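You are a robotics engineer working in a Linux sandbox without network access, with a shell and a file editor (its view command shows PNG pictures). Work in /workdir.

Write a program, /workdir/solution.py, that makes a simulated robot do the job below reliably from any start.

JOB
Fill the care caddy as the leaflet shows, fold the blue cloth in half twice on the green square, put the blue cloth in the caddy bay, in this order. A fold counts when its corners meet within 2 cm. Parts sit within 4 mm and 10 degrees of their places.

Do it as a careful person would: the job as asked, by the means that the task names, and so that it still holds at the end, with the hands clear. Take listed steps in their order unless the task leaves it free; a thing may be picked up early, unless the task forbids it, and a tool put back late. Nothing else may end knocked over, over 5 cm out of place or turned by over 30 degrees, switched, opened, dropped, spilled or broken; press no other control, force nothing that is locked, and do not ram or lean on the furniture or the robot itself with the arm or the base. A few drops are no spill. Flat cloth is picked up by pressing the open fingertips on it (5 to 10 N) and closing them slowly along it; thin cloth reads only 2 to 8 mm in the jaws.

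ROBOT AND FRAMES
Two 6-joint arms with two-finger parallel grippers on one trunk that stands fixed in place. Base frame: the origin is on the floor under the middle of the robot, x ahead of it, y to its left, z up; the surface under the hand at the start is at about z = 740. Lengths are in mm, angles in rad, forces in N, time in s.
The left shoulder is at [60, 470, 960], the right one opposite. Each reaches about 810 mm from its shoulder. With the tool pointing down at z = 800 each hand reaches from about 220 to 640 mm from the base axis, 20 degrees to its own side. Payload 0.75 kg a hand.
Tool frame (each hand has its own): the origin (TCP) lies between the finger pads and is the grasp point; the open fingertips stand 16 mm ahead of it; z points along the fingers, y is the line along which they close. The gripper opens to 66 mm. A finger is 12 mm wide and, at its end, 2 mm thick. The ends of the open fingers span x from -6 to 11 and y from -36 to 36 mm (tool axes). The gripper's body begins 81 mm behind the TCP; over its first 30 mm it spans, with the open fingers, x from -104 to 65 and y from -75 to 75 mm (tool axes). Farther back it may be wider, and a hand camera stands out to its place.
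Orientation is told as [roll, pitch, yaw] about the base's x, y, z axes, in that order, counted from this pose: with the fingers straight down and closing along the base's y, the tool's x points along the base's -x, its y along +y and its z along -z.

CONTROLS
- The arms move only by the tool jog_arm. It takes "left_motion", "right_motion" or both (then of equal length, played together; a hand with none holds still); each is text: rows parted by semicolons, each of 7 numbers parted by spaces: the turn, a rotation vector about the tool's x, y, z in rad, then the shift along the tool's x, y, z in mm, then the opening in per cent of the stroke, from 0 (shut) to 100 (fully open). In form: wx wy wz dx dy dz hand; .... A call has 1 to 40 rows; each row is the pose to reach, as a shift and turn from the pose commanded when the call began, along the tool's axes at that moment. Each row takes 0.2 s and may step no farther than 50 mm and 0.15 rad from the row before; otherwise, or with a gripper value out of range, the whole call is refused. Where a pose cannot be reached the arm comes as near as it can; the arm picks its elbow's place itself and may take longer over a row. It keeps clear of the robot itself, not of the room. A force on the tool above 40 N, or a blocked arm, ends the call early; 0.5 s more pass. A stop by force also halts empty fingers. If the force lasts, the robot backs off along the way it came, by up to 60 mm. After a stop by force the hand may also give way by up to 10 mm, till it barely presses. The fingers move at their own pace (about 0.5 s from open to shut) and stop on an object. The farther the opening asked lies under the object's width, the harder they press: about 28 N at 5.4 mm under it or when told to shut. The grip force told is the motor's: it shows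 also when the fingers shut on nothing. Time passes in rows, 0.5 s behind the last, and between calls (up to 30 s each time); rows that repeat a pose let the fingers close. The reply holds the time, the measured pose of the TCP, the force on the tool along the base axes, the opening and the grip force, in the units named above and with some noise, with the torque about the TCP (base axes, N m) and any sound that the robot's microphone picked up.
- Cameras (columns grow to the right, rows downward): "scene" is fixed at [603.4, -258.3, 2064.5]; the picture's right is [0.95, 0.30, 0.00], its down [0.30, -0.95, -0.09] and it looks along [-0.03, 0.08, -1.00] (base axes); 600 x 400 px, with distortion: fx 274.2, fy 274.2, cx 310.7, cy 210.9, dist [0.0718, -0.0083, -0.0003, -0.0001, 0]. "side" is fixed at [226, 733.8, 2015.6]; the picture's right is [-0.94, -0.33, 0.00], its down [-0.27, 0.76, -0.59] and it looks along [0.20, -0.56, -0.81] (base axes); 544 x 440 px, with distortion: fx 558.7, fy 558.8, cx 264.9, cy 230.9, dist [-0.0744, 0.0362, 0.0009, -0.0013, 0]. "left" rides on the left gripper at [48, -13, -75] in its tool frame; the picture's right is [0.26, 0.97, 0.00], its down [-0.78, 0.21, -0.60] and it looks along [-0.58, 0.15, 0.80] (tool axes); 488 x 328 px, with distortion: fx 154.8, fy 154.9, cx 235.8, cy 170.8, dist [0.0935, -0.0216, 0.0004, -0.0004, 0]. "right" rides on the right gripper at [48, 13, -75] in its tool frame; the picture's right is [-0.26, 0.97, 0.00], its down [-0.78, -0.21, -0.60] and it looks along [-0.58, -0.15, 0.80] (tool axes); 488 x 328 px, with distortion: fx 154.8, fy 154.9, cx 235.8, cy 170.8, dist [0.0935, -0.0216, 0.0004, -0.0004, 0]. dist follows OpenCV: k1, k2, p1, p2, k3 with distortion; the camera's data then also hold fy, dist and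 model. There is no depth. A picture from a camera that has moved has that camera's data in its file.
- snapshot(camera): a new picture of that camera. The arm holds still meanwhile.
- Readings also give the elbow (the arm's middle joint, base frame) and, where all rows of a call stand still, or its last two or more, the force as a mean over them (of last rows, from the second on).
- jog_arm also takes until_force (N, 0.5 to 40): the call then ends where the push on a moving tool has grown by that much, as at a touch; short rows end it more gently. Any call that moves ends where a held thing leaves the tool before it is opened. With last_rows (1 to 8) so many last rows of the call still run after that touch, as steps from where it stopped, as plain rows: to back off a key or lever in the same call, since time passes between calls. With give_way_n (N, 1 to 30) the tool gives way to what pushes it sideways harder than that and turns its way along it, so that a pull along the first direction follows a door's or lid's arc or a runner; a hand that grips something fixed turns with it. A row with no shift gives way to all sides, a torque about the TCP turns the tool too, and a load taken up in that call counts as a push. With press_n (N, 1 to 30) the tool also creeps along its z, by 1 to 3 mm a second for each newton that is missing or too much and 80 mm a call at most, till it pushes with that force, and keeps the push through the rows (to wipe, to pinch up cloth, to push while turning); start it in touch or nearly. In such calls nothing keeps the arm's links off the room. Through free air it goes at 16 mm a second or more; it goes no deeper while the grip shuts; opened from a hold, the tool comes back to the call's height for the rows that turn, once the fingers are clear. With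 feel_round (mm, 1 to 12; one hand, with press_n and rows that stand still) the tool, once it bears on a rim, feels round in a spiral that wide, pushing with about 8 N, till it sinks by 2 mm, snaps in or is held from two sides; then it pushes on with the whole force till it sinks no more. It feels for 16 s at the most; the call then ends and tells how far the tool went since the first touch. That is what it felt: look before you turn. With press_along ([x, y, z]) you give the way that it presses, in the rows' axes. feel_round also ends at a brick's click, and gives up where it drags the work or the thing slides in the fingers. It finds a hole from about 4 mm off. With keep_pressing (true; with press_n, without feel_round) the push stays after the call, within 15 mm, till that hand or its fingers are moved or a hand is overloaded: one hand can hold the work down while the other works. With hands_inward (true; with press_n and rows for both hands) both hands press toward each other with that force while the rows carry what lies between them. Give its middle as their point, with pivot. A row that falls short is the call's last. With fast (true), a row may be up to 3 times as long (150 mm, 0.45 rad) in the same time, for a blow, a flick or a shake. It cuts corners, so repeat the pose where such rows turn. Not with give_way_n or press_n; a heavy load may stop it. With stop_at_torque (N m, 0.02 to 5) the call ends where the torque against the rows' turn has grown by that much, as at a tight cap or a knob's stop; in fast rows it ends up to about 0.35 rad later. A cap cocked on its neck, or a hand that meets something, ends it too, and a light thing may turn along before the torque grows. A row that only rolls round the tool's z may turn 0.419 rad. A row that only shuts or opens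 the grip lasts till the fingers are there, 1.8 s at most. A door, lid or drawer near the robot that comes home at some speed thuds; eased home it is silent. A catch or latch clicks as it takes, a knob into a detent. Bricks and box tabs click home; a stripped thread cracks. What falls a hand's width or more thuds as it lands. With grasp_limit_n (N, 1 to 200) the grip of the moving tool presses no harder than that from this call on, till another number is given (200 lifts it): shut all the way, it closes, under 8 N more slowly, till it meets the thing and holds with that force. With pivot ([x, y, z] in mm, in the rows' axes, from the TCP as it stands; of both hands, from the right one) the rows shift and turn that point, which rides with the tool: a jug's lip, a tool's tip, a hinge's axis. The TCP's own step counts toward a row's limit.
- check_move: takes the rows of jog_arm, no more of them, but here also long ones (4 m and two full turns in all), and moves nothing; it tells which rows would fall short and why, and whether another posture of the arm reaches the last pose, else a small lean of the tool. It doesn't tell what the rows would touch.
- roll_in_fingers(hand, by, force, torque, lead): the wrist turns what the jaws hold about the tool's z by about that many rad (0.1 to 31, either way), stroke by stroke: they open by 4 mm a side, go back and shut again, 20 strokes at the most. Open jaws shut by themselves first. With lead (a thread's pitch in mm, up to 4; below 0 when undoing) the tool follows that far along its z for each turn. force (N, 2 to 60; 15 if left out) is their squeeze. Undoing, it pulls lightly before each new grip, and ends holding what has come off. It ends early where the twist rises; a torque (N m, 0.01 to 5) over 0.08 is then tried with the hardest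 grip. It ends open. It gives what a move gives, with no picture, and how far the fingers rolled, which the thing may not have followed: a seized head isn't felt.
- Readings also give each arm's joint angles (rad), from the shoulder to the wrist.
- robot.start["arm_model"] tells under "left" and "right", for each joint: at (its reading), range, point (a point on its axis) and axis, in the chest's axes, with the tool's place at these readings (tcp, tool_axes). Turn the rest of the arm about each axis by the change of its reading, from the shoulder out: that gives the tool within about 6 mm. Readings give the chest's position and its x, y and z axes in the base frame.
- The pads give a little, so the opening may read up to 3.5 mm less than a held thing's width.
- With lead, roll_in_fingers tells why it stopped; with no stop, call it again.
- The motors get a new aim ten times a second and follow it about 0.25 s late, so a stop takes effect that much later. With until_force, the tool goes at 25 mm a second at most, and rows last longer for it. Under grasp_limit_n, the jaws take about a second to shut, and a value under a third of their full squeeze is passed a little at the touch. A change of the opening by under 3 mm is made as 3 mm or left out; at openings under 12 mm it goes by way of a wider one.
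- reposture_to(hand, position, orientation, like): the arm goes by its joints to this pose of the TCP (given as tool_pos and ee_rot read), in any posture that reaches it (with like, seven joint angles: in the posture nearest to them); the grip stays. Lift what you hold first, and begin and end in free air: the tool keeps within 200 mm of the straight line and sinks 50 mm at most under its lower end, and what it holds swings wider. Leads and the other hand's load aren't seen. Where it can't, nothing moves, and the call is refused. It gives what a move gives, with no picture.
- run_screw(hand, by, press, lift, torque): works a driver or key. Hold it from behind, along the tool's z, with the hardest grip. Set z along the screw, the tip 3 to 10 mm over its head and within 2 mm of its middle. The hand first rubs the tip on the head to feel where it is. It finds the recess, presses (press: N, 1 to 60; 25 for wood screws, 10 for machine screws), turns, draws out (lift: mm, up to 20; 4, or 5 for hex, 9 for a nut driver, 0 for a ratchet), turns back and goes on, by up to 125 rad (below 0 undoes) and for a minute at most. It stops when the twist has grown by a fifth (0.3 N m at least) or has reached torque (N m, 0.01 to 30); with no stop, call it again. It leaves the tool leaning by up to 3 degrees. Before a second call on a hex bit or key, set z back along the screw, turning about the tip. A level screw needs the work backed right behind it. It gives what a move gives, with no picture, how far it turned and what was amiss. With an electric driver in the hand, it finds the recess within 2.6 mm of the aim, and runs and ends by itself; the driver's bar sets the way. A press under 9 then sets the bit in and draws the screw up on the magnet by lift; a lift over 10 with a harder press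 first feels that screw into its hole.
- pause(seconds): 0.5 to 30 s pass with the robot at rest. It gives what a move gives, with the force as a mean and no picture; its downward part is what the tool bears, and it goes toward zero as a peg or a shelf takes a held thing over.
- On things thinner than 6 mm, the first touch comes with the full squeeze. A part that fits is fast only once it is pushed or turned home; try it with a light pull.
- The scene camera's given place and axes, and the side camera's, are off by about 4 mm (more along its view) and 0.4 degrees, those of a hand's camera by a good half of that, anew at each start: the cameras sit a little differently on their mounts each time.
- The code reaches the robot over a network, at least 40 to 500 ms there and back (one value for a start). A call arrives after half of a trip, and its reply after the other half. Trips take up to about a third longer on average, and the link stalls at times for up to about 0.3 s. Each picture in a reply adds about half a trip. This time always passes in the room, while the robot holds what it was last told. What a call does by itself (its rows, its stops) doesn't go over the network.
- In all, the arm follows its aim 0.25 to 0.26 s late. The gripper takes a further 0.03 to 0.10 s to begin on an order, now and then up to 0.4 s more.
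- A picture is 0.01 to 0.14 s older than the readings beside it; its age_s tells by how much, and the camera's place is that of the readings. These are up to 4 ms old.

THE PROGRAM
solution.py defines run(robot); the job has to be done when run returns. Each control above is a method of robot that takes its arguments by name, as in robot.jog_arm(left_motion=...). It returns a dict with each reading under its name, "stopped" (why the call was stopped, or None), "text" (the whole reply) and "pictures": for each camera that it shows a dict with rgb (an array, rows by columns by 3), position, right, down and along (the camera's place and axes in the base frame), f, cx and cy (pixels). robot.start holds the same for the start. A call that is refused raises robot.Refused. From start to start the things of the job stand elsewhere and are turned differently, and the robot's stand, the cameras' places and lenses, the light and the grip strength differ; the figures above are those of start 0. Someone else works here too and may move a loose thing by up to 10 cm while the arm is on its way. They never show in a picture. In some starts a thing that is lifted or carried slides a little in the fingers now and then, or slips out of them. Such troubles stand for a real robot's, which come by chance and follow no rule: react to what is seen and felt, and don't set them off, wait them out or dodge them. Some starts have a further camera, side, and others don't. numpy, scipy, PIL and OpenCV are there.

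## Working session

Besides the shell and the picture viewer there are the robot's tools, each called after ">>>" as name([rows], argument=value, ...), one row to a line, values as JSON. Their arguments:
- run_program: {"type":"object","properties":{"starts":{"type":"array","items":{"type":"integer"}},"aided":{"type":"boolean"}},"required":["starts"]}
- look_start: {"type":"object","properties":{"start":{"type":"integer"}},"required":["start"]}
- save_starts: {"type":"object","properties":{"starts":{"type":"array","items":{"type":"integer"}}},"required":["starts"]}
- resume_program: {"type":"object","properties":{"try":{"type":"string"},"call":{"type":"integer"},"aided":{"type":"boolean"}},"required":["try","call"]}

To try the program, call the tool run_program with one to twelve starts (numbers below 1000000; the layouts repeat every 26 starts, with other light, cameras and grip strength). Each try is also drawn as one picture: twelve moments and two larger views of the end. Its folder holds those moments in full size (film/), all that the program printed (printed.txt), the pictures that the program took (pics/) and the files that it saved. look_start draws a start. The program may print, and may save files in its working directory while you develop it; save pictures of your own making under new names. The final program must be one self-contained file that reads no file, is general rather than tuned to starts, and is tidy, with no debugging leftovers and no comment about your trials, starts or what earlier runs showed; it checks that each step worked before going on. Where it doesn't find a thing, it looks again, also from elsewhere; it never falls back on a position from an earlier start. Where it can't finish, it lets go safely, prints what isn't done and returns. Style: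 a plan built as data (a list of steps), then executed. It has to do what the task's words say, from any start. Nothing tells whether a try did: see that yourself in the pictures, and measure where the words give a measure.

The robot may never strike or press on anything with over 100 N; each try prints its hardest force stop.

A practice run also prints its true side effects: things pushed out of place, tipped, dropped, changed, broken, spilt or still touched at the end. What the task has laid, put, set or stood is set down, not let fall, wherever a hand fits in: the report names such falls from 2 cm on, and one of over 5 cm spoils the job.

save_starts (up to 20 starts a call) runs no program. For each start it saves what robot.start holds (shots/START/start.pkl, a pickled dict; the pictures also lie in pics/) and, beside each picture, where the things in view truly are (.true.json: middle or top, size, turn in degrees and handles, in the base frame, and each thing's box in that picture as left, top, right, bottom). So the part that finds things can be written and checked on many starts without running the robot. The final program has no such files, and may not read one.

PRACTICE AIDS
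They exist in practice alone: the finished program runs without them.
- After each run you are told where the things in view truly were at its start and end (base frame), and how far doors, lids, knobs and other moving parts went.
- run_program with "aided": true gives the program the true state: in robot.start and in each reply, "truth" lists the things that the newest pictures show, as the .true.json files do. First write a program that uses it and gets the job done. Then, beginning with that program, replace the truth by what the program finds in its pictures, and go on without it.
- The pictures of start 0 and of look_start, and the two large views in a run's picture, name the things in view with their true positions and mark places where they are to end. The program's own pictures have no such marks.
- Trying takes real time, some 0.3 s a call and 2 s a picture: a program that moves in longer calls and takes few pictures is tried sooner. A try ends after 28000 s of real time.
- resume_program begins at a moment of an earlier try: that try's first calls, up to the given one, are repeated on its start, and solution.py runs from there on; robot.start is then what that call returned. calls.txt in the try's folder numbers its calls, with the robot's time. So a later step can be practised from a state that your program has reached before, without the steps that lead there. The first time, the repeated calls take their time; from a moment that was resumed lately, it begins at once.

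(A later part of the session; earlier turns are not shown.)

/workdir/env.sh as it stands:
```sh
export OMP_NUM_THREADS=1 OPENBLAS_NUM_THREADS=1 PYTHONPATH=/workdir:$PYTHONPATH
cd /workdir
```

>>> run_program(starts=[183,187,189,190,200,206,209,213,215,216,226,232], aided=true)

```text
start 183: the program ran to its end; ended at 210 s after 82 calls; force stops 0; side effects: none; picture: runs/105_start183/film.png
truly, at the start (base frame, mm): grease tub middle [318.0, 280.0, 764.0], turned 23.0 degrees; oil bottle middle [314.0, 113.0, 785.0], turned -151.0 degrees; red nozzle brush middle [277.0, -146.0, 793.0], turned -61.0 degrees; yellow nozzle brush middle [325.0, -76.0, 793.0], turned -124.0 degrees; purple nozzle brush middle [327.0, 33.0, 793.0], turned -76.0 degrees; grease tub lid middle [275.0, 195.0, 746.0], turned 81.0 degrees; oil bottle cap middle [294.0, -17.0, 749.0], turned 88.0 degrees; blue cloth middle [452.0, -188.0, 741.0], its own corners [[265.0, -106.0, 741.0], [363.0, -365.0, 741.0], [630.0, -271.0, 741.0], [529.0, -8.0, 743.0]], 100% lying open; green square top [527.0, -515.0, 740.0], turned 90.0 degrees; caddy bay top [462.0, 100.0, 744.0], turned 90.0 degrees; care caddy middle [462.0, 155.0, 750.0], turned -90.0 degrees
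truly, at the end (base frame, mm): grease tub middle [318.0, 280.0, 764.0], turned 23.0 degrees; oil bottle middle [314.0, 113.0, 785.0], turned -151.0 degrees; red nozzle brush middle [277.0, -146.0, 793.0], turned -61.0 degrees; yellow nozzle brush middle [325.0, -76.0, 793.0], turned -124.0 degrees; purple nozzle brush middle [327.0, 33.0, 793.0], turned -76.0 degrees; grease tub lid middle [275.0, 195.0, 746.0], turned 81.0 degrees; oil bottle cap middle [294.0, -17.0, 749.0], turned 88.0 degrees; blue cloth middle [384.0, -446.0, 745.0], its own corners [[301.0, -311.0, 741.0], [334.0, -591.0, 741.0], [318.0, -569.0, 742.0], [343.0, -299.0, 741.0]], 47% lying open; green square top [527.0, -515.0, 740.0], turned 90.0 degrees; caddy bay top [462.0, 100.0, 744.0], turned 90.0 degrees; seal tin middle [422.0, 717.0, 750.0], turned -78.0 degrees; folded orange t-shirt middle [448.0, -979.0, 749.0], turned -91.0 degrees; folded orange t-shirt middle [431.0, -984.0, 769.0], turned -89.0 degrees; fuse carton middle [512.0, 713.0, 750.0], turned -96.0 degrees; care caddy middle [462.0, 155.0, 750.0], turned -90.0 degrees; filter cartridge middle [602.0, 718.0, 750.0], turned -90.0 degrees
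truly, parts that move: white spares box right front ear turns from 90 (shut) to 0 (open) degrees: -0 at the start, -0 to -0 on the way, -0 at the end

start 187: the program ran to its end; ended at 199 s after 84 calls; force stops 0; side effects: none; picture: runs/105_start187/film.png
truly, at the start (base frame, mm): grease tub middle [310.0, 216.0, 764.0], turned 100.0 degrees; oil bottle middle [394.0, -87.0, 785.0], turned 147.0 degrees; red nozzle brush middle [308.0, -87.0, 793.0], turned -75.0 degrees; yellow nozzle brush middle [391.0, -194.0, 793.0], turned -64.0 degrees; purple nozzle brush middle [361.0, 33.0, 793.0], turned -57.0 degrees; grease tub lid middle [294.0, 75.0, 746.0], turned 90.0 degrees; oil bottle cap middle [338.0, -228.0, 749.0], turned 133.0 degrees; blue cloth middle [576.0, -182.0, 741.0], its own corners [[425.0, -46.0, 751.0], [438.0, -324.0, 741.0], [720.0, -314.0, 741.0], [704.0, -33.0, 743.0]], 100% lying open; green square top [577.0, -565.0, 740.0], turned 90.0 degrees; caddy bay top [512.0, 50.0, 744.0], turned 90.0 degrees; care caddy middle [512.0, 105.0, 750.0], turned -90.0 degrees
truly, at the end (base frame, mm): grease tub middle [310.0, 216.0, 764.0], turned 100.0 degrees; oil bottle middle [394.0, -87.0, 785.0], turned 147.0 degrees; red nozzle brush middle [308.0, -87.0, 793.0], turned -75.0 degrees; yellow nozzle brush middle [391.0, -194.0, 793.0], turned -64.0 degrees; purple nozzle brush middle [361.0, 33.0, 793.0], turned -57.0 degrees; grease tub lid middle [294.0, 75.0, 746.0], turned 90.0 degrees; oil bottle cap middle [338.0, -228.0, 749.0], turned 133.0 degrees; blue cloth middle [410.0, -453.0, 751.0], its own corners [[360.0, -304.0, 741.0], [336.0, -585.0, 741.0], [328.0, -519.0, 742.0], [370.0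, -329.0, 743.0]], 44% lying open; green square top [577.0, -565.0, 740.0], turned 90.0 degrees; caddy bay top [512.0, 50.0, 744.0], turned 90.0 degrees; seal tin middle [472.0, 667.0, 750.0], turned -78.0 degrees; fuse carton middle [562.0, 663.0, 750.0], turned -96.0 degrees; white spares box right front ear middle [480.0, 770.0, 741.0], turned to -0.0 degrees (shut 90.0, open 0.0); filter cartridge middle [652.0, 668.0, 750.0], turned -90.0 degrees; care caddy middle [512.0, 105.0, 750.0], turned -90.0 degrees; folded orange t-shirt middle [498.0, -1029.0, 749.0], turned -91.0 degrees
truly, parts that move: white spares box right front ear turns from 90 (shut) to 0 (open) degrees: -0 at the start, -0 to -0 on the way, -0 at the end

start 189: the program ran to its end; ended at 222 s after 93 calls; force stops 0; side effects: none; picture: runs/105_start189/film.png
truly, at the start (base frame, mm): grease tub middle [356.0, 228.0, 764.0], turned 39.0 degrees; oil bottle middle [407.0, 61.0, 785.0], turned 23.0 degrees; red nozzle brush middle [393.0, -102.0, 793.0], turned -92.0 degrees; yellow nozzle brush middle [428.0, -225.0, 793.0], turned -94.0 degrees; purple nozzle brush middle [388.0, -36.0, 793.0], turned -79.0 degrees; grease tub lid middle [385.0, 130.0, 746.0], turned -162.0 degrees; oil bottle cap middle [409.0, -152.0, 749.0], turned 113.0 degrees; blue cloth middle [618.0, -195.0, 741.0], its own corners [[468.0, -53.0, 741.0], [476.0, -334.0, 741.0], [759.0, -331.0, 741.0], [752.0, -50.0, 743.0]], 100% lying open; green square top [627.0, -565.0, 740.0], turned 90.0 degrees; caddy bay top [562.0, 50.0, 744.0], turned 90.0 degrees; care caddy middle [562.0, 105.0, 750.0], turned -90.0 degrees
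truly, at the end (base frame, mm): grease tub middle [356.0, 228.0, 764.0], turned 39.0 degrees; oil bottle middle [407.0, 61.0, 785.0], turned 23.0 degrees; red nozzle brush middle [393.0, -102.0, 793.0], turned -92.0 degrees; yellow nozzle brush middle [428.0, -225.0, 793.0], turned -94.0 degrees; purple nozzle brush middle [388.0, -36.0, 793.0], turned -79.0 degrees; grease tub lid middle [385.0, 130.0, 746.0], turned -162.0 degrees; oil bottle cap middle [409.0, -152.0, 749.0], turned 113.0 degrees; blue cloth middle [411.0, -473.0, 747.0], its own corners [[339.0, -333.0, 741.0], [353.0, -615.0, 741.0], [333.0, -576.0, 741.0], [374.0, -339.0, 743.0]], 46% lying open; green square top [627.0, -565.0, 740.0], turned 90.0 degrees; caddy bay top [562.0, 50.0, 744.0], turned 90.0 degrees; seal tin middle [522.0, 668.0, 750.0], turned -78.0 degrees; fuse carton middle [612.0, 663.0, 750.0], turned -96.0 degrees; folded orange t-shirt middle [548.0, -1029.0, 749.0], turned -91.0 degrees; white spares box right front ear middle [529.0, 771.0, 741.0], turned to -0.0 degrees (shut 90.0, open 0.0); folded orange t-shirt middle [531.0, -1034.0, 769.0], turned -89.0 degrees
truly, parts that move: white spares box right front ear turns from 90 (shut) to 0 (open) degrees: -0 at the start, -0 to -0 on the way, -0 at the end

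start 190: the program ran to its end; ended at 231 s after 81 calls; force stops 0; side effects: none; picture: runs/105_start190/film.png
truly, at the start (base frame, mm): grease tub middle [379.0, 282.0, 764.0], turned 115.0 degrees; oil bottle middle [372.0, -158.0, 785.0], turned 141.0 degrees; red nozzle brush middle [346.0, 0.0, 793.0], turned -84.0 degrees; yellow nozzle brush middle [412.0, -78.0, 793.0], turned -108.0 degrees; purple nozzle brush middle [459.0, -55.0, 793.0], turned -61.0 degrees; grease tub lid middle [375.0, 120.0, 746.0], turned 73.0 degrees; oil bottle cap middle [383.0, 200.0, 749.0], turned 123.0 degrees; blue cloth middle [621.0, -150.0, 741.0], its own corners [[481.0, 1.0, 741.0], [470.0, -280.0, 741.0], [753.0, -296.0, 741.0], [764.0, -15.0, 743.0]], 100% lying open; green square top [627.0, -515.0, 740.0], turned 90.0 degrees; caddy bay top [562.0, 100.0, 744.0], turned 90.0 degrees; care caddy middle [562.0, 155.0, 750.0], turned -90.0 degrees
truly, at the end (base frame, mm): grease tub middle [379.0, 282.0, 764.0], turned 115.0 degrees; oil bottle middle [372.0, -158.0, 785.0], turned 141.0 degrees; red nozzle brush middle [346.0, 0.0, 793.0], turned -84.0 degrees; yellow nozzle brush middle [412.0, -78.0, 793.0], turned -108.0 degrees; purple nozzle brush middle [459.0, -55.0, 793.0], turned -61.0 degrees; grease tub lid middle [375.0, 120.0, 746.0], turned 73.0 degrees; oil bottle cap middle [383.0, 200.0, 749.0], turned 123.0 degrees; blue cloth middle [421.0, -471.0, 744.0], its own corners [[342.0, -331.0, 741.0], [352.0, -613.0, 741.0], [352.0, -592.0, 742.0], [363.0, -342.0, 743.0]], 53% lying open; green square top [627.0, -515.0, 740.0], turned 90.0 degrees; caddy bay top [562.0, 100.0, 744.0], turned 90.0 degrees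; seal tin middle [522.0, 717.0, 750.0], turned -78.0 degrees; folded orange t-shirt middle [548.0, -979.0, 749.0], turned -91.0 degrees; folded orange t-shirt middle [531.0, -984.0, 769.0], turned -89.0 degrees; care caddy middle [562.0, 155.0, 750.0], turned -90.0 degrees; fuse carton middle [612.0, 713.0, 750.0], turned -96.0 degrees

start 200: the program ran to its end; ended at 212 s after 80 calls; force stops 0; side effects: none; picture: runs/105_start200/film.png
truly, at the start (base frame, mm): grease tub middle [316.0, 222.0, 764.0], turned -99.0 degrees; oil bottle middle [379.0, -41.0, 785.0], turned 152.0 degrees; red nozzle brush middle [286.0, -123.0, 793.0], turned -121.0 degrees; yellow nozzle brush middle [343.0, -230.0, 793.0], turned -63.0 degrees; purple nozzle brush middle [282.0, -62.0, 793.0], turned -103.0 degrees; grease tub lid middle [363.0, 36.0, 746.0], turned 99.0 degrees; oil bottle cap middle [374.0, 186.0, 749.0], turned 131.0 degrees; blue cloth middle [495.0, -223.0, 741.0], its own corners [[364.0, -64.0, 741.0], [336.0, -344.0, 741.0], [618.0, -376.0, 741.0], [645.0, -97.0, 743.0]], 100% lying open; green square top [577.0, -565.0, 740.0], turned 90.0 degrees; caddy bay top [512.0, 50.0, 744.0], turned 90.0 degrees; care caddy middle [512.0, 105.0, 750.0], turned -90.0 degrees
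truly, at the end (base frame, mm): grease tub middle [316.0, 222.0, 764.0], turned -99.0 degrees; oil bottle middle [379.0, -41.0, 785.0], turned 152.0 degrees; red nozzle brush middle [286.0, -123.0, 793.0], turned -121.0 degrees; yellow nozzle brush middle [381.0, -279.0, 750.0], turned -140.0 degrees; purple nozzle brush middle [282.0, -62.0, 793.0], turned -103.0 degrees; grease tub lid middle [363.0, 36.0, 746.0], turned 99.0 degrees; oil bottle cap middle [374.0, 186.0, 749.0], turned 131.0 degrees; blue cloth middle [393.0, -451.0, 748.0], its own corners [[339.0, -305.0, 741.0], [325.0, -586.0, 741.0], [313.0, -543.0, 742.0], [350.0, -310.0, 747.0]], 46% lying open; green square top [577.0, -565.0, 740.0], turned 90.0 degrees; caddy bay top [512.0, 50.0, 744.0], turned 90.0 degrees; seal tin middle [472.0, 667.0, 750.0], turned -78.0 degrees; fuse carton middle [562.0, 663.0, 750.0], turned -96.0 degrees; filter cartridge middle [652.0, 668.0, 750.0], turned -90.0 degrees; folded orange t-shirt middle [498.0, -1029.0, 749.0], turned -91.0 degrees; care caddy middle [512.0, 105.0, 750.0], turned -90.0 degrees; folded orange t-shirt middle [481.0, -1034.0, 769.0], turned -89.0 degrees
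truly, parts that move: white spares box right front ear turns from 90 (shut) to 0 (open) degrees: -0 at the start, -0 to -0 on the way, -0 at the end

start 206: the program ran to its end; ended at 208 s after 82 calls; force stops 0; side effects: none; picture: runs/105_start206/film.png
truly, at the start (base frame, mm): grease tub middle [373.0, 199.0, 764.0], turned 75.0 degrees; oil bottle middle [365.0, 24.0, 785.0], turned -178.0 degrees; red nozzle brush middle [331.0, -69.0, 793.0], turned -57.0 degrees; yellow nozzle brush middle [345.0, -159.0, 793.0], turned -97.0 degrees; purple nozzle brush middle [284.0, -88.0, 793.0], turned -58.0 degrees; grease tub lid middle [318.0, 100.0, 746.0], turned 104.0 degrees; oil bottle cap middle [329.0, -208.0, 749.0], turned 140.0 degrees; blue cloth middle [506.0, -219.0, 741.0], its own corners [[357.0, -76.0, 741.0], [363.0, -357.0, 741.0], [646.0, -356.0, 741.0], [641.0, -76.0, 743.0]], 100% lying open; green square top [577.0, -565.0, 740.0], turned 90.0 degrees; caddy bay top [512.0, 50.0, 744.0], turned 90.0 degrees; care caddy middle [512.0, 105.0, 750.0], turned -90.0 degrees; caddy leaflet middle [747.0, 32.0, 873.0], turned -91.0 degrees
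truly, at the end (base frame, mm): grease tub middle [373.0, 199.0, 764.0], turned 75.0 degrees; oil bottle middle [365.0, 24.0, 785.0], turned -178.0 degrees; red nozzle brush middle [331.0, -69.0, 793.0], turned -57.0 degrees; yellow nozzle brush middle [345.0, -159.0, 793.0], turned -97.0 degrees; purple nozzle brush middle [284.0, -88.0, 793.0], turned -58.0 degrees; grease tub lid middle [318.0, 100.0, 746.0], turned 104.0 degrees; oil bottle cap middle [329.0, -205.0, 749.0], turned 98.0 degrees; blue cloth middle [399.0, -436.0, 744.0], its own corners [[303.0, -308.0, 741.0], [348.0, -587.0, 741.0], [345.0, -564.0, 742.0], [325.0, -311.0, 743.0]], 53% lying open; green square top [577.0, -565.0, 740.0], turned 90.0 degrees; caddy bay top [512.0, 50.0, 744.0], turned 90.0 degrees; seal tin middle [472.0, 667.0, 750.0], turned -78.0 degrees; fuse carton middle [562.0, 663.0, 750.0], turned -96.0 degrees; white spares box right front ear middle [480.0, 770.0, 741.0], turned to -0.0 degrees (shut 90.0, open 0.0); filter cartridge middle [652.0, 668.0, 750.0], turned -90.0 degrees; folded orange t-shirt middle [498.0, -1029.0, 749.0], turned -91.0 degrees; folded orange t-shirt middle [481.0, -1034.0, 769.0], turned -89.0 degrees
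truly, parts that move: white spares box right front ear turns from 90 (shut) to 0 (open) degrees: -0 at the start, -0 to -0 on the way, -0 at the end

start 209: the program ran to its end; ended at 249 s after 105 calls; force stops 0; side effects: none; picture: runs/105_start209/film.png
truly, at the start (base frame, mm): grease tub middle [318.0, 280.0, 764.0], turned 23.0 degrees; oil bottle middle [314.0, 113.0, 785.0], turned -151.0 degrees; red nozzle brush middle [277.0, -146.0, 793.0], turned -61.0 degrees; yellow nozzle brush middle [325.0, -76.0, 793.0], turned -124.0 degrees; purple nozzle brush middle [327.0, 33.0, 793.0], turned -76.0 degrees; grease tub lid middle [275.0, 195.0, 746.0], turned 81.0 degrees; oil bottle cap middle [294.0, -17.0, 749.0], turned 88.0 degrees; blue cloth middle [452.0, -188.0, 741.0], its own corners [[265.0, -106.0, 741.0], [363.0, -365.0, 741.0], [630.0, -271.0, 741.0], [529.0, -8.0, 743.0]], 100% lying open; green square top [527.0, -515.0, 740.0], turned 90.0 degrees; caddy bay top [462.0, 100.0, 744.0], turned 90.0 degrees; care caddy middle [462.0, 155.0, 750.0], turned -90.0 degrees
truly, at the end (base frame, mm): grease tub middle [318.0, 280.0, 764.0], turned 23.0 degrees; oil bottle middle [314.0, 113.0, 785.0], turned -151.0 degrees; red nozzle brush middle [277.0, -146.0, 793.0], turned -61.0 degrees; yellow nozzle brush middle [325.0, -76.0, 793.0], turned -124.0 degrees; purple nozzle brush middle [327.0, 33.0, 793.0], turned -76.0 degrees; grease tub lid middle [275.0, 195.0, 746.0], turned 81.0 degrees; oil bottle cap middle [294.0, -17.0, 749.0], turned 88.0 degrees; blue cloth middle [402.0, -462.0, 744.0], its own corners [[318.0, -325.0, 741.0], [339.0, -606.0, 741.0], [338.0, -588.0, 742.0], [339.0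, -329.0, 743.0]], 53% lying open; green square top [527.0, -515.0, 740.0], turned 90.0 degrees; caddy bay top [462.0, 100.0, 744.0], turned 90.0 degrees; seal tin middle [422.0, 717.0, 750.0], turned -78.0 degrees; folded orange t-shirt middle [448.0, -979.0, 749.0], turned -91.0 degrees; folded orange t-shirt middle [431.0, -984.0, 769.0], turned -89.0 degrees; fuse carton middle [512.0, 713.0, 750.0], turned -96.0 degrees; care caddy middle [462.0, 155.0, 750.0], turned -90.0 degrees
truly, parts that move: white spares box right front ear turns from 90 (shut) to 0 (open) degrees: -0 at the start, -0 to -0 on the way, -0 at the end

start 213: the program ran to its end; ended at 221 s after 85 calls; force stops 0; side effects: none; picture: runs/105_start213/film.png
truly, at the start (base frame, mm): grease tub middle [309.0, 216.0, 764.0], turned 100.0 degrees; oil bottle middle [394.0, -87.0, 785.0], turned 147.0 degrees; red nozzle brush middle [308.0, -86.0, 793.0], turned -75.0 degrees; yellow nozzle brush middle [391.0, -194.0, 793.0], turned -64.0 degrees; purple nozzle brush middle [361.0, 33.0, 793.0], turned -57.0 degrees; grease tub lid middle [294.0, 75.0, 746.0], turned 90.0 degrees; oil bottle cap middle [338.0, -228.0, 749.0], turned 133.0 degrees; blue cloth middle [576.0, -181.0, 741.0], its own corners [[425.0, -46.0, 751.0], [438.0, -324.0, 741.0], [721.0, -313.0, 741.0], [704.0, -33.0, 743.0]], 100% lying open; green square top [577.0, -565.0, 740.0], turned 90.0 degrees; caddy bay top [512.0, 50.0, 744.0], turned 90.0 degrees; care caddy middle [512.0, 105.0, 750.0], turned -90.0 degrees
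truly, at the end (base frame, mm): grease tub middle [309.0, 216.0, 764.0], turned 100.0 degrees; oil bottle middle [394.0, -87.0, 785.0], turned 147.0 degrees; red nozzle brush middle [308.0, -86.0, 793.0], turned -75.0 degrees; yellow nozzle brush middle [391.0, -194.0, 793.0], turned -64.0 degrees; purple nozzle brush middle [361.0, 33.0, 793.0], turned -57.0 degrees; grease tub lid middle [294.0, 75.0, 746.0], turned 90.0 degrees; oil bottle cap middle [338.0, -228.0, 749.0], turned 133.0 degrees; blue cloth middle [403.0, -455.0, 745.0], its own corners [[349.0, -309.0, 741.0], [339.0, -590.0, 741.0], [315.0, -576.0, 741.0], [364.0, -307.0, 742.0]], 54% lying open; green square top [577.0, -565.0, 740.0], turned 90.0 degrees; caddy bay top [512.0, 50.0, 744.0], turned 90.0 degrees; seal tin middle [472.0, 668.0, 750.0], turned -78.0 degrees; fuse carton middle [562.0, 663.0, 750.0], turned -96.0 degrees; white spares box right front ear middle [479.0, 771.0, 741.0], turned to -0.0 degrees (shut 90.0, open 0.0); folded orange t-shirt middle [498.0, -1029.0, 749.0], turned -91.0 degrees; filter cartridge middle [652.0, 668.0, 750.0], turned -90.0 degrees; folded orange t-shirt middle [481.0, -1034.0, 769.0], turned -89.0 degrees
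truly, parts that move: white spares box right front ear turns from 90 (shut) to 0 (open) degrees: -0 at the start, -0 to -0 on the way, -0 at the end

start 215: the program ran to its end; ended at 254 s after 90 calls; force stops 0; side effects: none; picture: runs/105_start215/film.png
truly, at the start (base frame, mm): grease tub middle [356.0, 228.0, 764.0], turned 39.0 degrees; oil bottle middle [407.0, 60.0, 785.0], turned 23.0 degrees; red nozzle brush middle [392.0, -102.0, 793.0], turned -92.0 degrees; yellow nozzle brush middle [427.0, -226.0, 793.0], turned -94.0 degrees; purple nozzle brush middle [388.0, -36.0, 793.0], turned -79.0 degrees; grease tub lid middle [385.0, 130.0, 746.0], turned -162.0 degrees; oil bottle cap middle [409.0, -152.0, 749.0], turned 113.0 degrees; blue cloth middle [618.0, -195.0, 741.0], its own corners [[468.0, -53.0, 741.0], [476.0, -334.0, 741.0], [759.0, -332.0, 741.0], [752.0, -51.0, 743.0]], 100% lying open; green square top [627.0, -565.0, 740.0], turned 90.0 degrees; caddy bay top [562.0, 50.0, 744.0], turned 90.0 degrees; care caddy middle [562.0, 105.0, 750.0], turned -90.0 degrees
truly, at the end (base frame, mm): grease tub middle [356.0, 228.0, 764.0], turned 39.0 degrees; oil bottle middle [407.0, 60.0, 785.0], turned 23.0 degrees; red nozzle brush middle [392.0, -102.0, 793.0], turned -92.0 degrees; yellow nozzle brush middle [427.0, -226.0, 793.0], turned -94.0 degrees; purple nozzle brush middle [388.0, -36.0, 793.0], turned -79.0 degrees; grease tub lid middle [385.0, 130.0, 746.0], turned -162.0 degrees; oil bottle cap middle [409.0, -152.0, 749.0], turned 113.0 degrees; blue cloth middle [405.0, -490.0, 744.0], its own corners [[358.0, -343.0, 741.0], [338.0, -624.0, 741.0], [311.0, -607.0, 741.0], [379.0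, -346.0, 742.0]], 55% lying open; green square top [627.0, -565.0, 740.0], turned 90.0 degrees; caddy bay top [562.0, 50.0, 744.0], turned 90.0 degrees; seal tin middle [522.0, 667.0, 750.0], turned -78.0 degrees; fuse carton middle [612.0, 663.0, 750.0], turned -96.0 degrees; folded orange t-shirt middle [548.0, -1029.0, 749.0], turned -91.0 degrees; folded orange t-shirt middle [531.0, -1034.0, 769.0], turned -89.0 degrees; white spares box right front ear middle [530.0, 770.0, 741.0], turned to -0.0 degrees (shut 90.0, open 0.0)
truly, parts that move: white spares box right front ear turns from 90 (shut) to 0 (open) degrees: -0 at the start, -0 to -0 on the way, -0 at the end

start 216: the program ran to its end; ended at 222 s after 81 calls; force stops 0; side effects: none; picture: runs/105_start216/film.png
truly, at the start (base frame, mm): grease tub middle [379.0, 282.0, 764.0], turned 115.0 degrees; oil bottle middle [372.0, -158.0, 785.0], turned 141.0 degrees; red nozzle brush middle [346.0, 0.0, 793.0], turned -84.0 degrees; yellow nozzle brush middle [412.0, -78.0, 793.0], turned -108.0 degrees; purple nozzle brush middle [459.0, -55.0, 793.0], turned -61.0 degrees; grease tub lid middle [375.0, 120.0, 746.0], turned 73.0 degrees; oil bottle cap middle [383.0, 200.0, 749.0], turned 123.0 degrees; blue cloth middle [621.0, -150.0, 741.0], its own corners [[481.0, 2.0, 741.0], [470.0, -280.0, 741.0], [753.0, -295.0, 741.0], [764.0, -15.0, 743.0]], 100% lying open; green square top [627.0, -515.0, 740.0], turned 90.0 degrees; caddy bay top [562.0, 100.0, 744.0], turned 90.0 degrees; care caddy middle [562.0, 155.0, 750.0], turned -90.0 degrees
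truly, at the end (base frame, mm): grease tub middle [379.0, 282.0, 764.0], turned 115.0 degrees; oil bottle middle [372.0, -158.0, 785.0], turned 141.0 degrees; red nozzle brush middle [346.0, 0.0, 793.0], turned -84.0 degrees; yellow nozzle brush middle [412.0, -78.0, 793.0], turned -108.0 degrees; purple nozzle brush middle [459.0, -55.0, 793.0], turned -61.0 degrees; grease tub lid middle [375.0, 120.0, 746.0], turned 73.0 degrees; oil bottle cap middle [383.0, 200.0, 749.0], turned 123.0 degrees; blue cloth middle [423.0, -485.0, 744.0], its own corners [[343.0, -346.0, 741.0], [356.0, -627.0, 741.0], [356.0, -612.0, 743.0], [363.0, -352.0, 744.0]], 52% lying open; green square top [627.0, -515.0, 740.0], turned 90.0 degrees; caddy bay top [562.0, 100.0, 744.0], turned 90.0 degrees; folded orange t-shirt middle [548.0, -979.0, 749.0], turned -91.0 degrees; folded orange t-shirt middle [531.0, -984.0, 769.0], turned -89.0 degrees; seal tin middle [522.0, 718.0, 750.0], turned -78.0 degrees; care caddy middle [562.0, 155.0, 750.0], turned -90.0 degrees; fuse carton middle [612.0, 713.0, 750.0], turned -96.0 degrees
truly, parts that move: white spares box right front ear turns from 90 (shut) to 0 (open) degrees: -0 at the start, -0 to -0 on the way, -0 at the end

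start 226: the program ran to its end; ended at 226 s after 81 calls; force stops 0; side effects: none; picture: runs/105_start226/film.png
truly, at the start (base frame, mm): grease tub middle [316.0, 222.0, 764.0], turned -99.0 degrees; oil bottle middle [379.0, -41.0, 785.0], turned 152.0 degrees; red nozzle brush middle [286.0, -123.0, 793.0], turned -121.0 degrees; yellow nozzle brush middle [343.0, -230.0, 793.0], turned -63.0 degrees; purple nozzle brush middle [282.0, -62.0, 793.0], turned -103.0 degrees; grease tub lid middle [363.0, 36.0, 746.0], turned 99.0 degrees; oil bottle cap middle [374.0, 186.0, 749.0], turned 131.0 degrees; blue cloth middle [495.0, -223.0, 741.0], its own corners [[364.0, -64.0, 741.0], [336.0, -344.0, 741.0], [618.0, -376.0, 741.0], [645.0, -97.0, 743.0]], 100% lying open; green square top [577.0, -565.0, 740.0], turned 90.0 degrees; caddy bay top [512.0, 50.0, 744.0], turned 90.0 degrees; care caddy middle [512.0, 105.0, 750.0], turned -90.0 degrees
truly, at the end (base frame, mm): grease tub middle [316.0, 222.0, 764.0], turned -99.0 degrees; oil bottle middle [379.0, -41.0, 785.0], turned 152.0 degrees; red nozzle brush middle [286.0, -123.0, 793.0], turned -121.0 degrees; yellow nozzle brush middle [343.0, -230.0, 793.0], turned -63.0 degrees; purple nozzle brush middle [282.0, -62.0, 793.0], turned -103.0 degrees; grease tub lid middle [363.0, 36.0, 746.0], turned 99.0 degrees; oil bottle cap middle [374.0, 186.0, 749.0], turned 131.0 degrees; blue cloth middle [402.0, -445.0, 744.0], its own corners [[311.0, -313.0, 741.0], [346.0, -593.0, 741.0], [345.0, -573.0, 743.0], [334.0, -317.0, 743.0]], 53% lying open; green square top [577.0, -565.0, 740.0], turned 90.0 degrees; caddy bay top [512.0, 50.0, 744.0], turned 90.0 degrees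; seal tin middle [472.0, 667.0, 750.0], turned -78.0 degrees; fuse carton middle [562.0, 663.0, 750.0], turned -96.0 degrees; folded orange t-shirt middle [498.0, -1029.0, 749.0], turned -91.0 degrees; folded orange t-shirt middle [481.0, -1034.0, 769.0], turned -89.0 degrees; filter cartridge middle [652.0, 668.0, 750.0], turned -90.0 degrees; care caddy middle [512.0, 105.0, 750.0], turned -90.0 degrees
truly, parts that move: white spares box right front ear turns from 90 (shut) to 0 (open) degrees: -0 at the start, -0 to -0 on the way, -0 at the end

start 232: the program ran to its end; ended at 253 s after 94 calls; force stops 0; side effects: none; picture: runs/105_start232/film.png
truly, at the start (base frame, mm): grease tub middle [373.0, 199.0, 764.0], turned 75.0 degrees; oil bottle middle [365.0, 24.0, 785.0], turned -178.0 degrees; red nozzle brush middle [331.0, -69.0, 793.0], turned -57.0 degrees; yellow nozzle brush middle [345.0, -159.0, 793.0], turned -97.0 degrees; purple nozzle brush middle [284.0, -88.0, 793.0], turned -58.0 degrees; grease tub lid middle [318.0, 100.0, 746.0], turned 104.0 degrees; oil bottle cap middle [329.0, -208.0, 749.0], turned 140.0 degrees; blue cloth middle [506.0, -219.0, 741.0], its own corners [[357.0, -76.0, 741.0], [363.0, -357.0, 741.0], [646.0, -356.0, 741.0], [641.0, -76.0, 743.0]], 100% lying open; green square top [577.0, -565.0, 740.0], turned 90.0 degrees; caddy bay top [512.0, 50.0, 744.0], turned 90.0 degrees; care caddy middle [512.0, 105.0, 750.0], turned -90.0 degrees
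truly, at the end (base frame, mm): grease tub middle [373.0, 199.0, 764.0], turned 75.0 degrees; oil bottle middle [365.0, 24.0, 785.0], turned -178.0 degrees; red nozzle brush middle [331.0, -69.0, 793.0], turned -57.0 degrees; yellow nozzle brush middle [345.0, -159.0, 793.0], turned -97.0 degrees; purple nozzle brush middle [284.0, -88.0, 793.0], turned -58.0 degrees; grease tub lid middle [318.0, 100.0, 746.0], turned 104.0 degrees; oil bottle cap middle [329.0, -208.0, 749.0], turned 140.0 degrees; blue cloth middle [414.0, -429.0, 745.0], its own corners [[327.0, -295.0, 741.0], [351.0, -576.0, 741.0], [349.0, -549.0, 742.0], [349.0, -302.0, 743.0]], 53% lying open; green square top [577.0, -565.0, 740.0], turned 90.0 degrees; caddy bay top [512.0, 50.0, 744.0], turned 90.0 degrees; seal tin middle [472.0, 668.0, 750.0], turned -78.0 degrees; fuse carton middle [562.0, 663.0, 750.0], turned -96.0 degrees; white spares box right front ear middle [479.0, 771.0, 741.0], turned to -0.0 degrees (shut 90.0, open 0.0); care caddy middle [512.0, 105.0, 750.0], turned -90.0 degrees; folded orange t-shirt middle [498.0, -1029.0, 749.0], turned -91.0 degrees; folded orange t-shirt middle [481.0, -1034.0, 769.0], turned -89.0 degrees
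truly, parts that move: white spares box right front ear turns from 90 (shut) to 0 (open) degrees: -0 at the start, -0 to -0 on the way, -0 at the end
```

```bash
cd /workdir; . ./env.sh; python -m dev.first '105_*'
```

```text
0 209 tip [1,7] D [11,7] B5 [0,20,4] D end [-17,1] A [21,6] B [0,18] seen [24,5] [1,15] top 24 yaw 4
0 213 tip [-2,4] D [17,11] B5 [-15,15,30] D end [-9,1] A [15,-3] B [-24,13] seen [11,3] [-24,14] top 38 yaw -2
0 215 tip [-6,-1] D [21,14] B5 [-19,14,29] D end [-1,0] A [21,2] B [-28,15] seen [11,11] [-29,16] top 29 yaw -4
0 216 tip [3,6] D [10,7] B5 [2,18,2] D end [-19,0] A [20,7] B [1,15] seen [23,8] [0,16] top 22 yaw 3
0 226 tip [4,-4] D [21,13] B5 [2,22,2] D end [-35,2] A [22,7] B [1,20] seen [18,7] [2,19] top 26 yaw 7
0 232 tip [1,-5] D [29,17] B5 [3,29,1] D end [-33,1] A [21,9] B [0,27] seen [19,7] [3,26] top 31 yaw 5
1 183 tip [-5,1] D [24,23] B5 [-11,7,21] D end [-29,-1] A [43,-7] B [-13,24] seen [39,-6] [-13,26] top 37 yaw 7
1 187 tip [-8,2] D [23,11] B5 [-6,66,6] D end [-9,6] A [12,24] B [-14,65] seen [10,25] [-6,64] top 55 yaw -5
1 189 tip [-2,2] D [20,10] B5 [-16,20,17] D end [-24,4] A [35,8] B [-18,40] seen [1,-3] [-16,39] top 41 yaw 3
1 190 tip [4,6] D [14,11] B5 [2,21,1] D end [-23,3] A [21,12] B [1,21] seen [24,9] [3,21] top 29 yaw 2
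1 200 tip [-7,2] D [24,18] B5 [-7,46,12] D end [-6,4] A [11,4] B [-14,42] seen [12,8] [-11,43] top 35 yaw -3
1 206 tip [5,-7] D [29,17] B5 [2,24,1] D end [-48,-1] A [21,6] B [1,23] seen [16,4] [3,21] top 29 yaw 9
```

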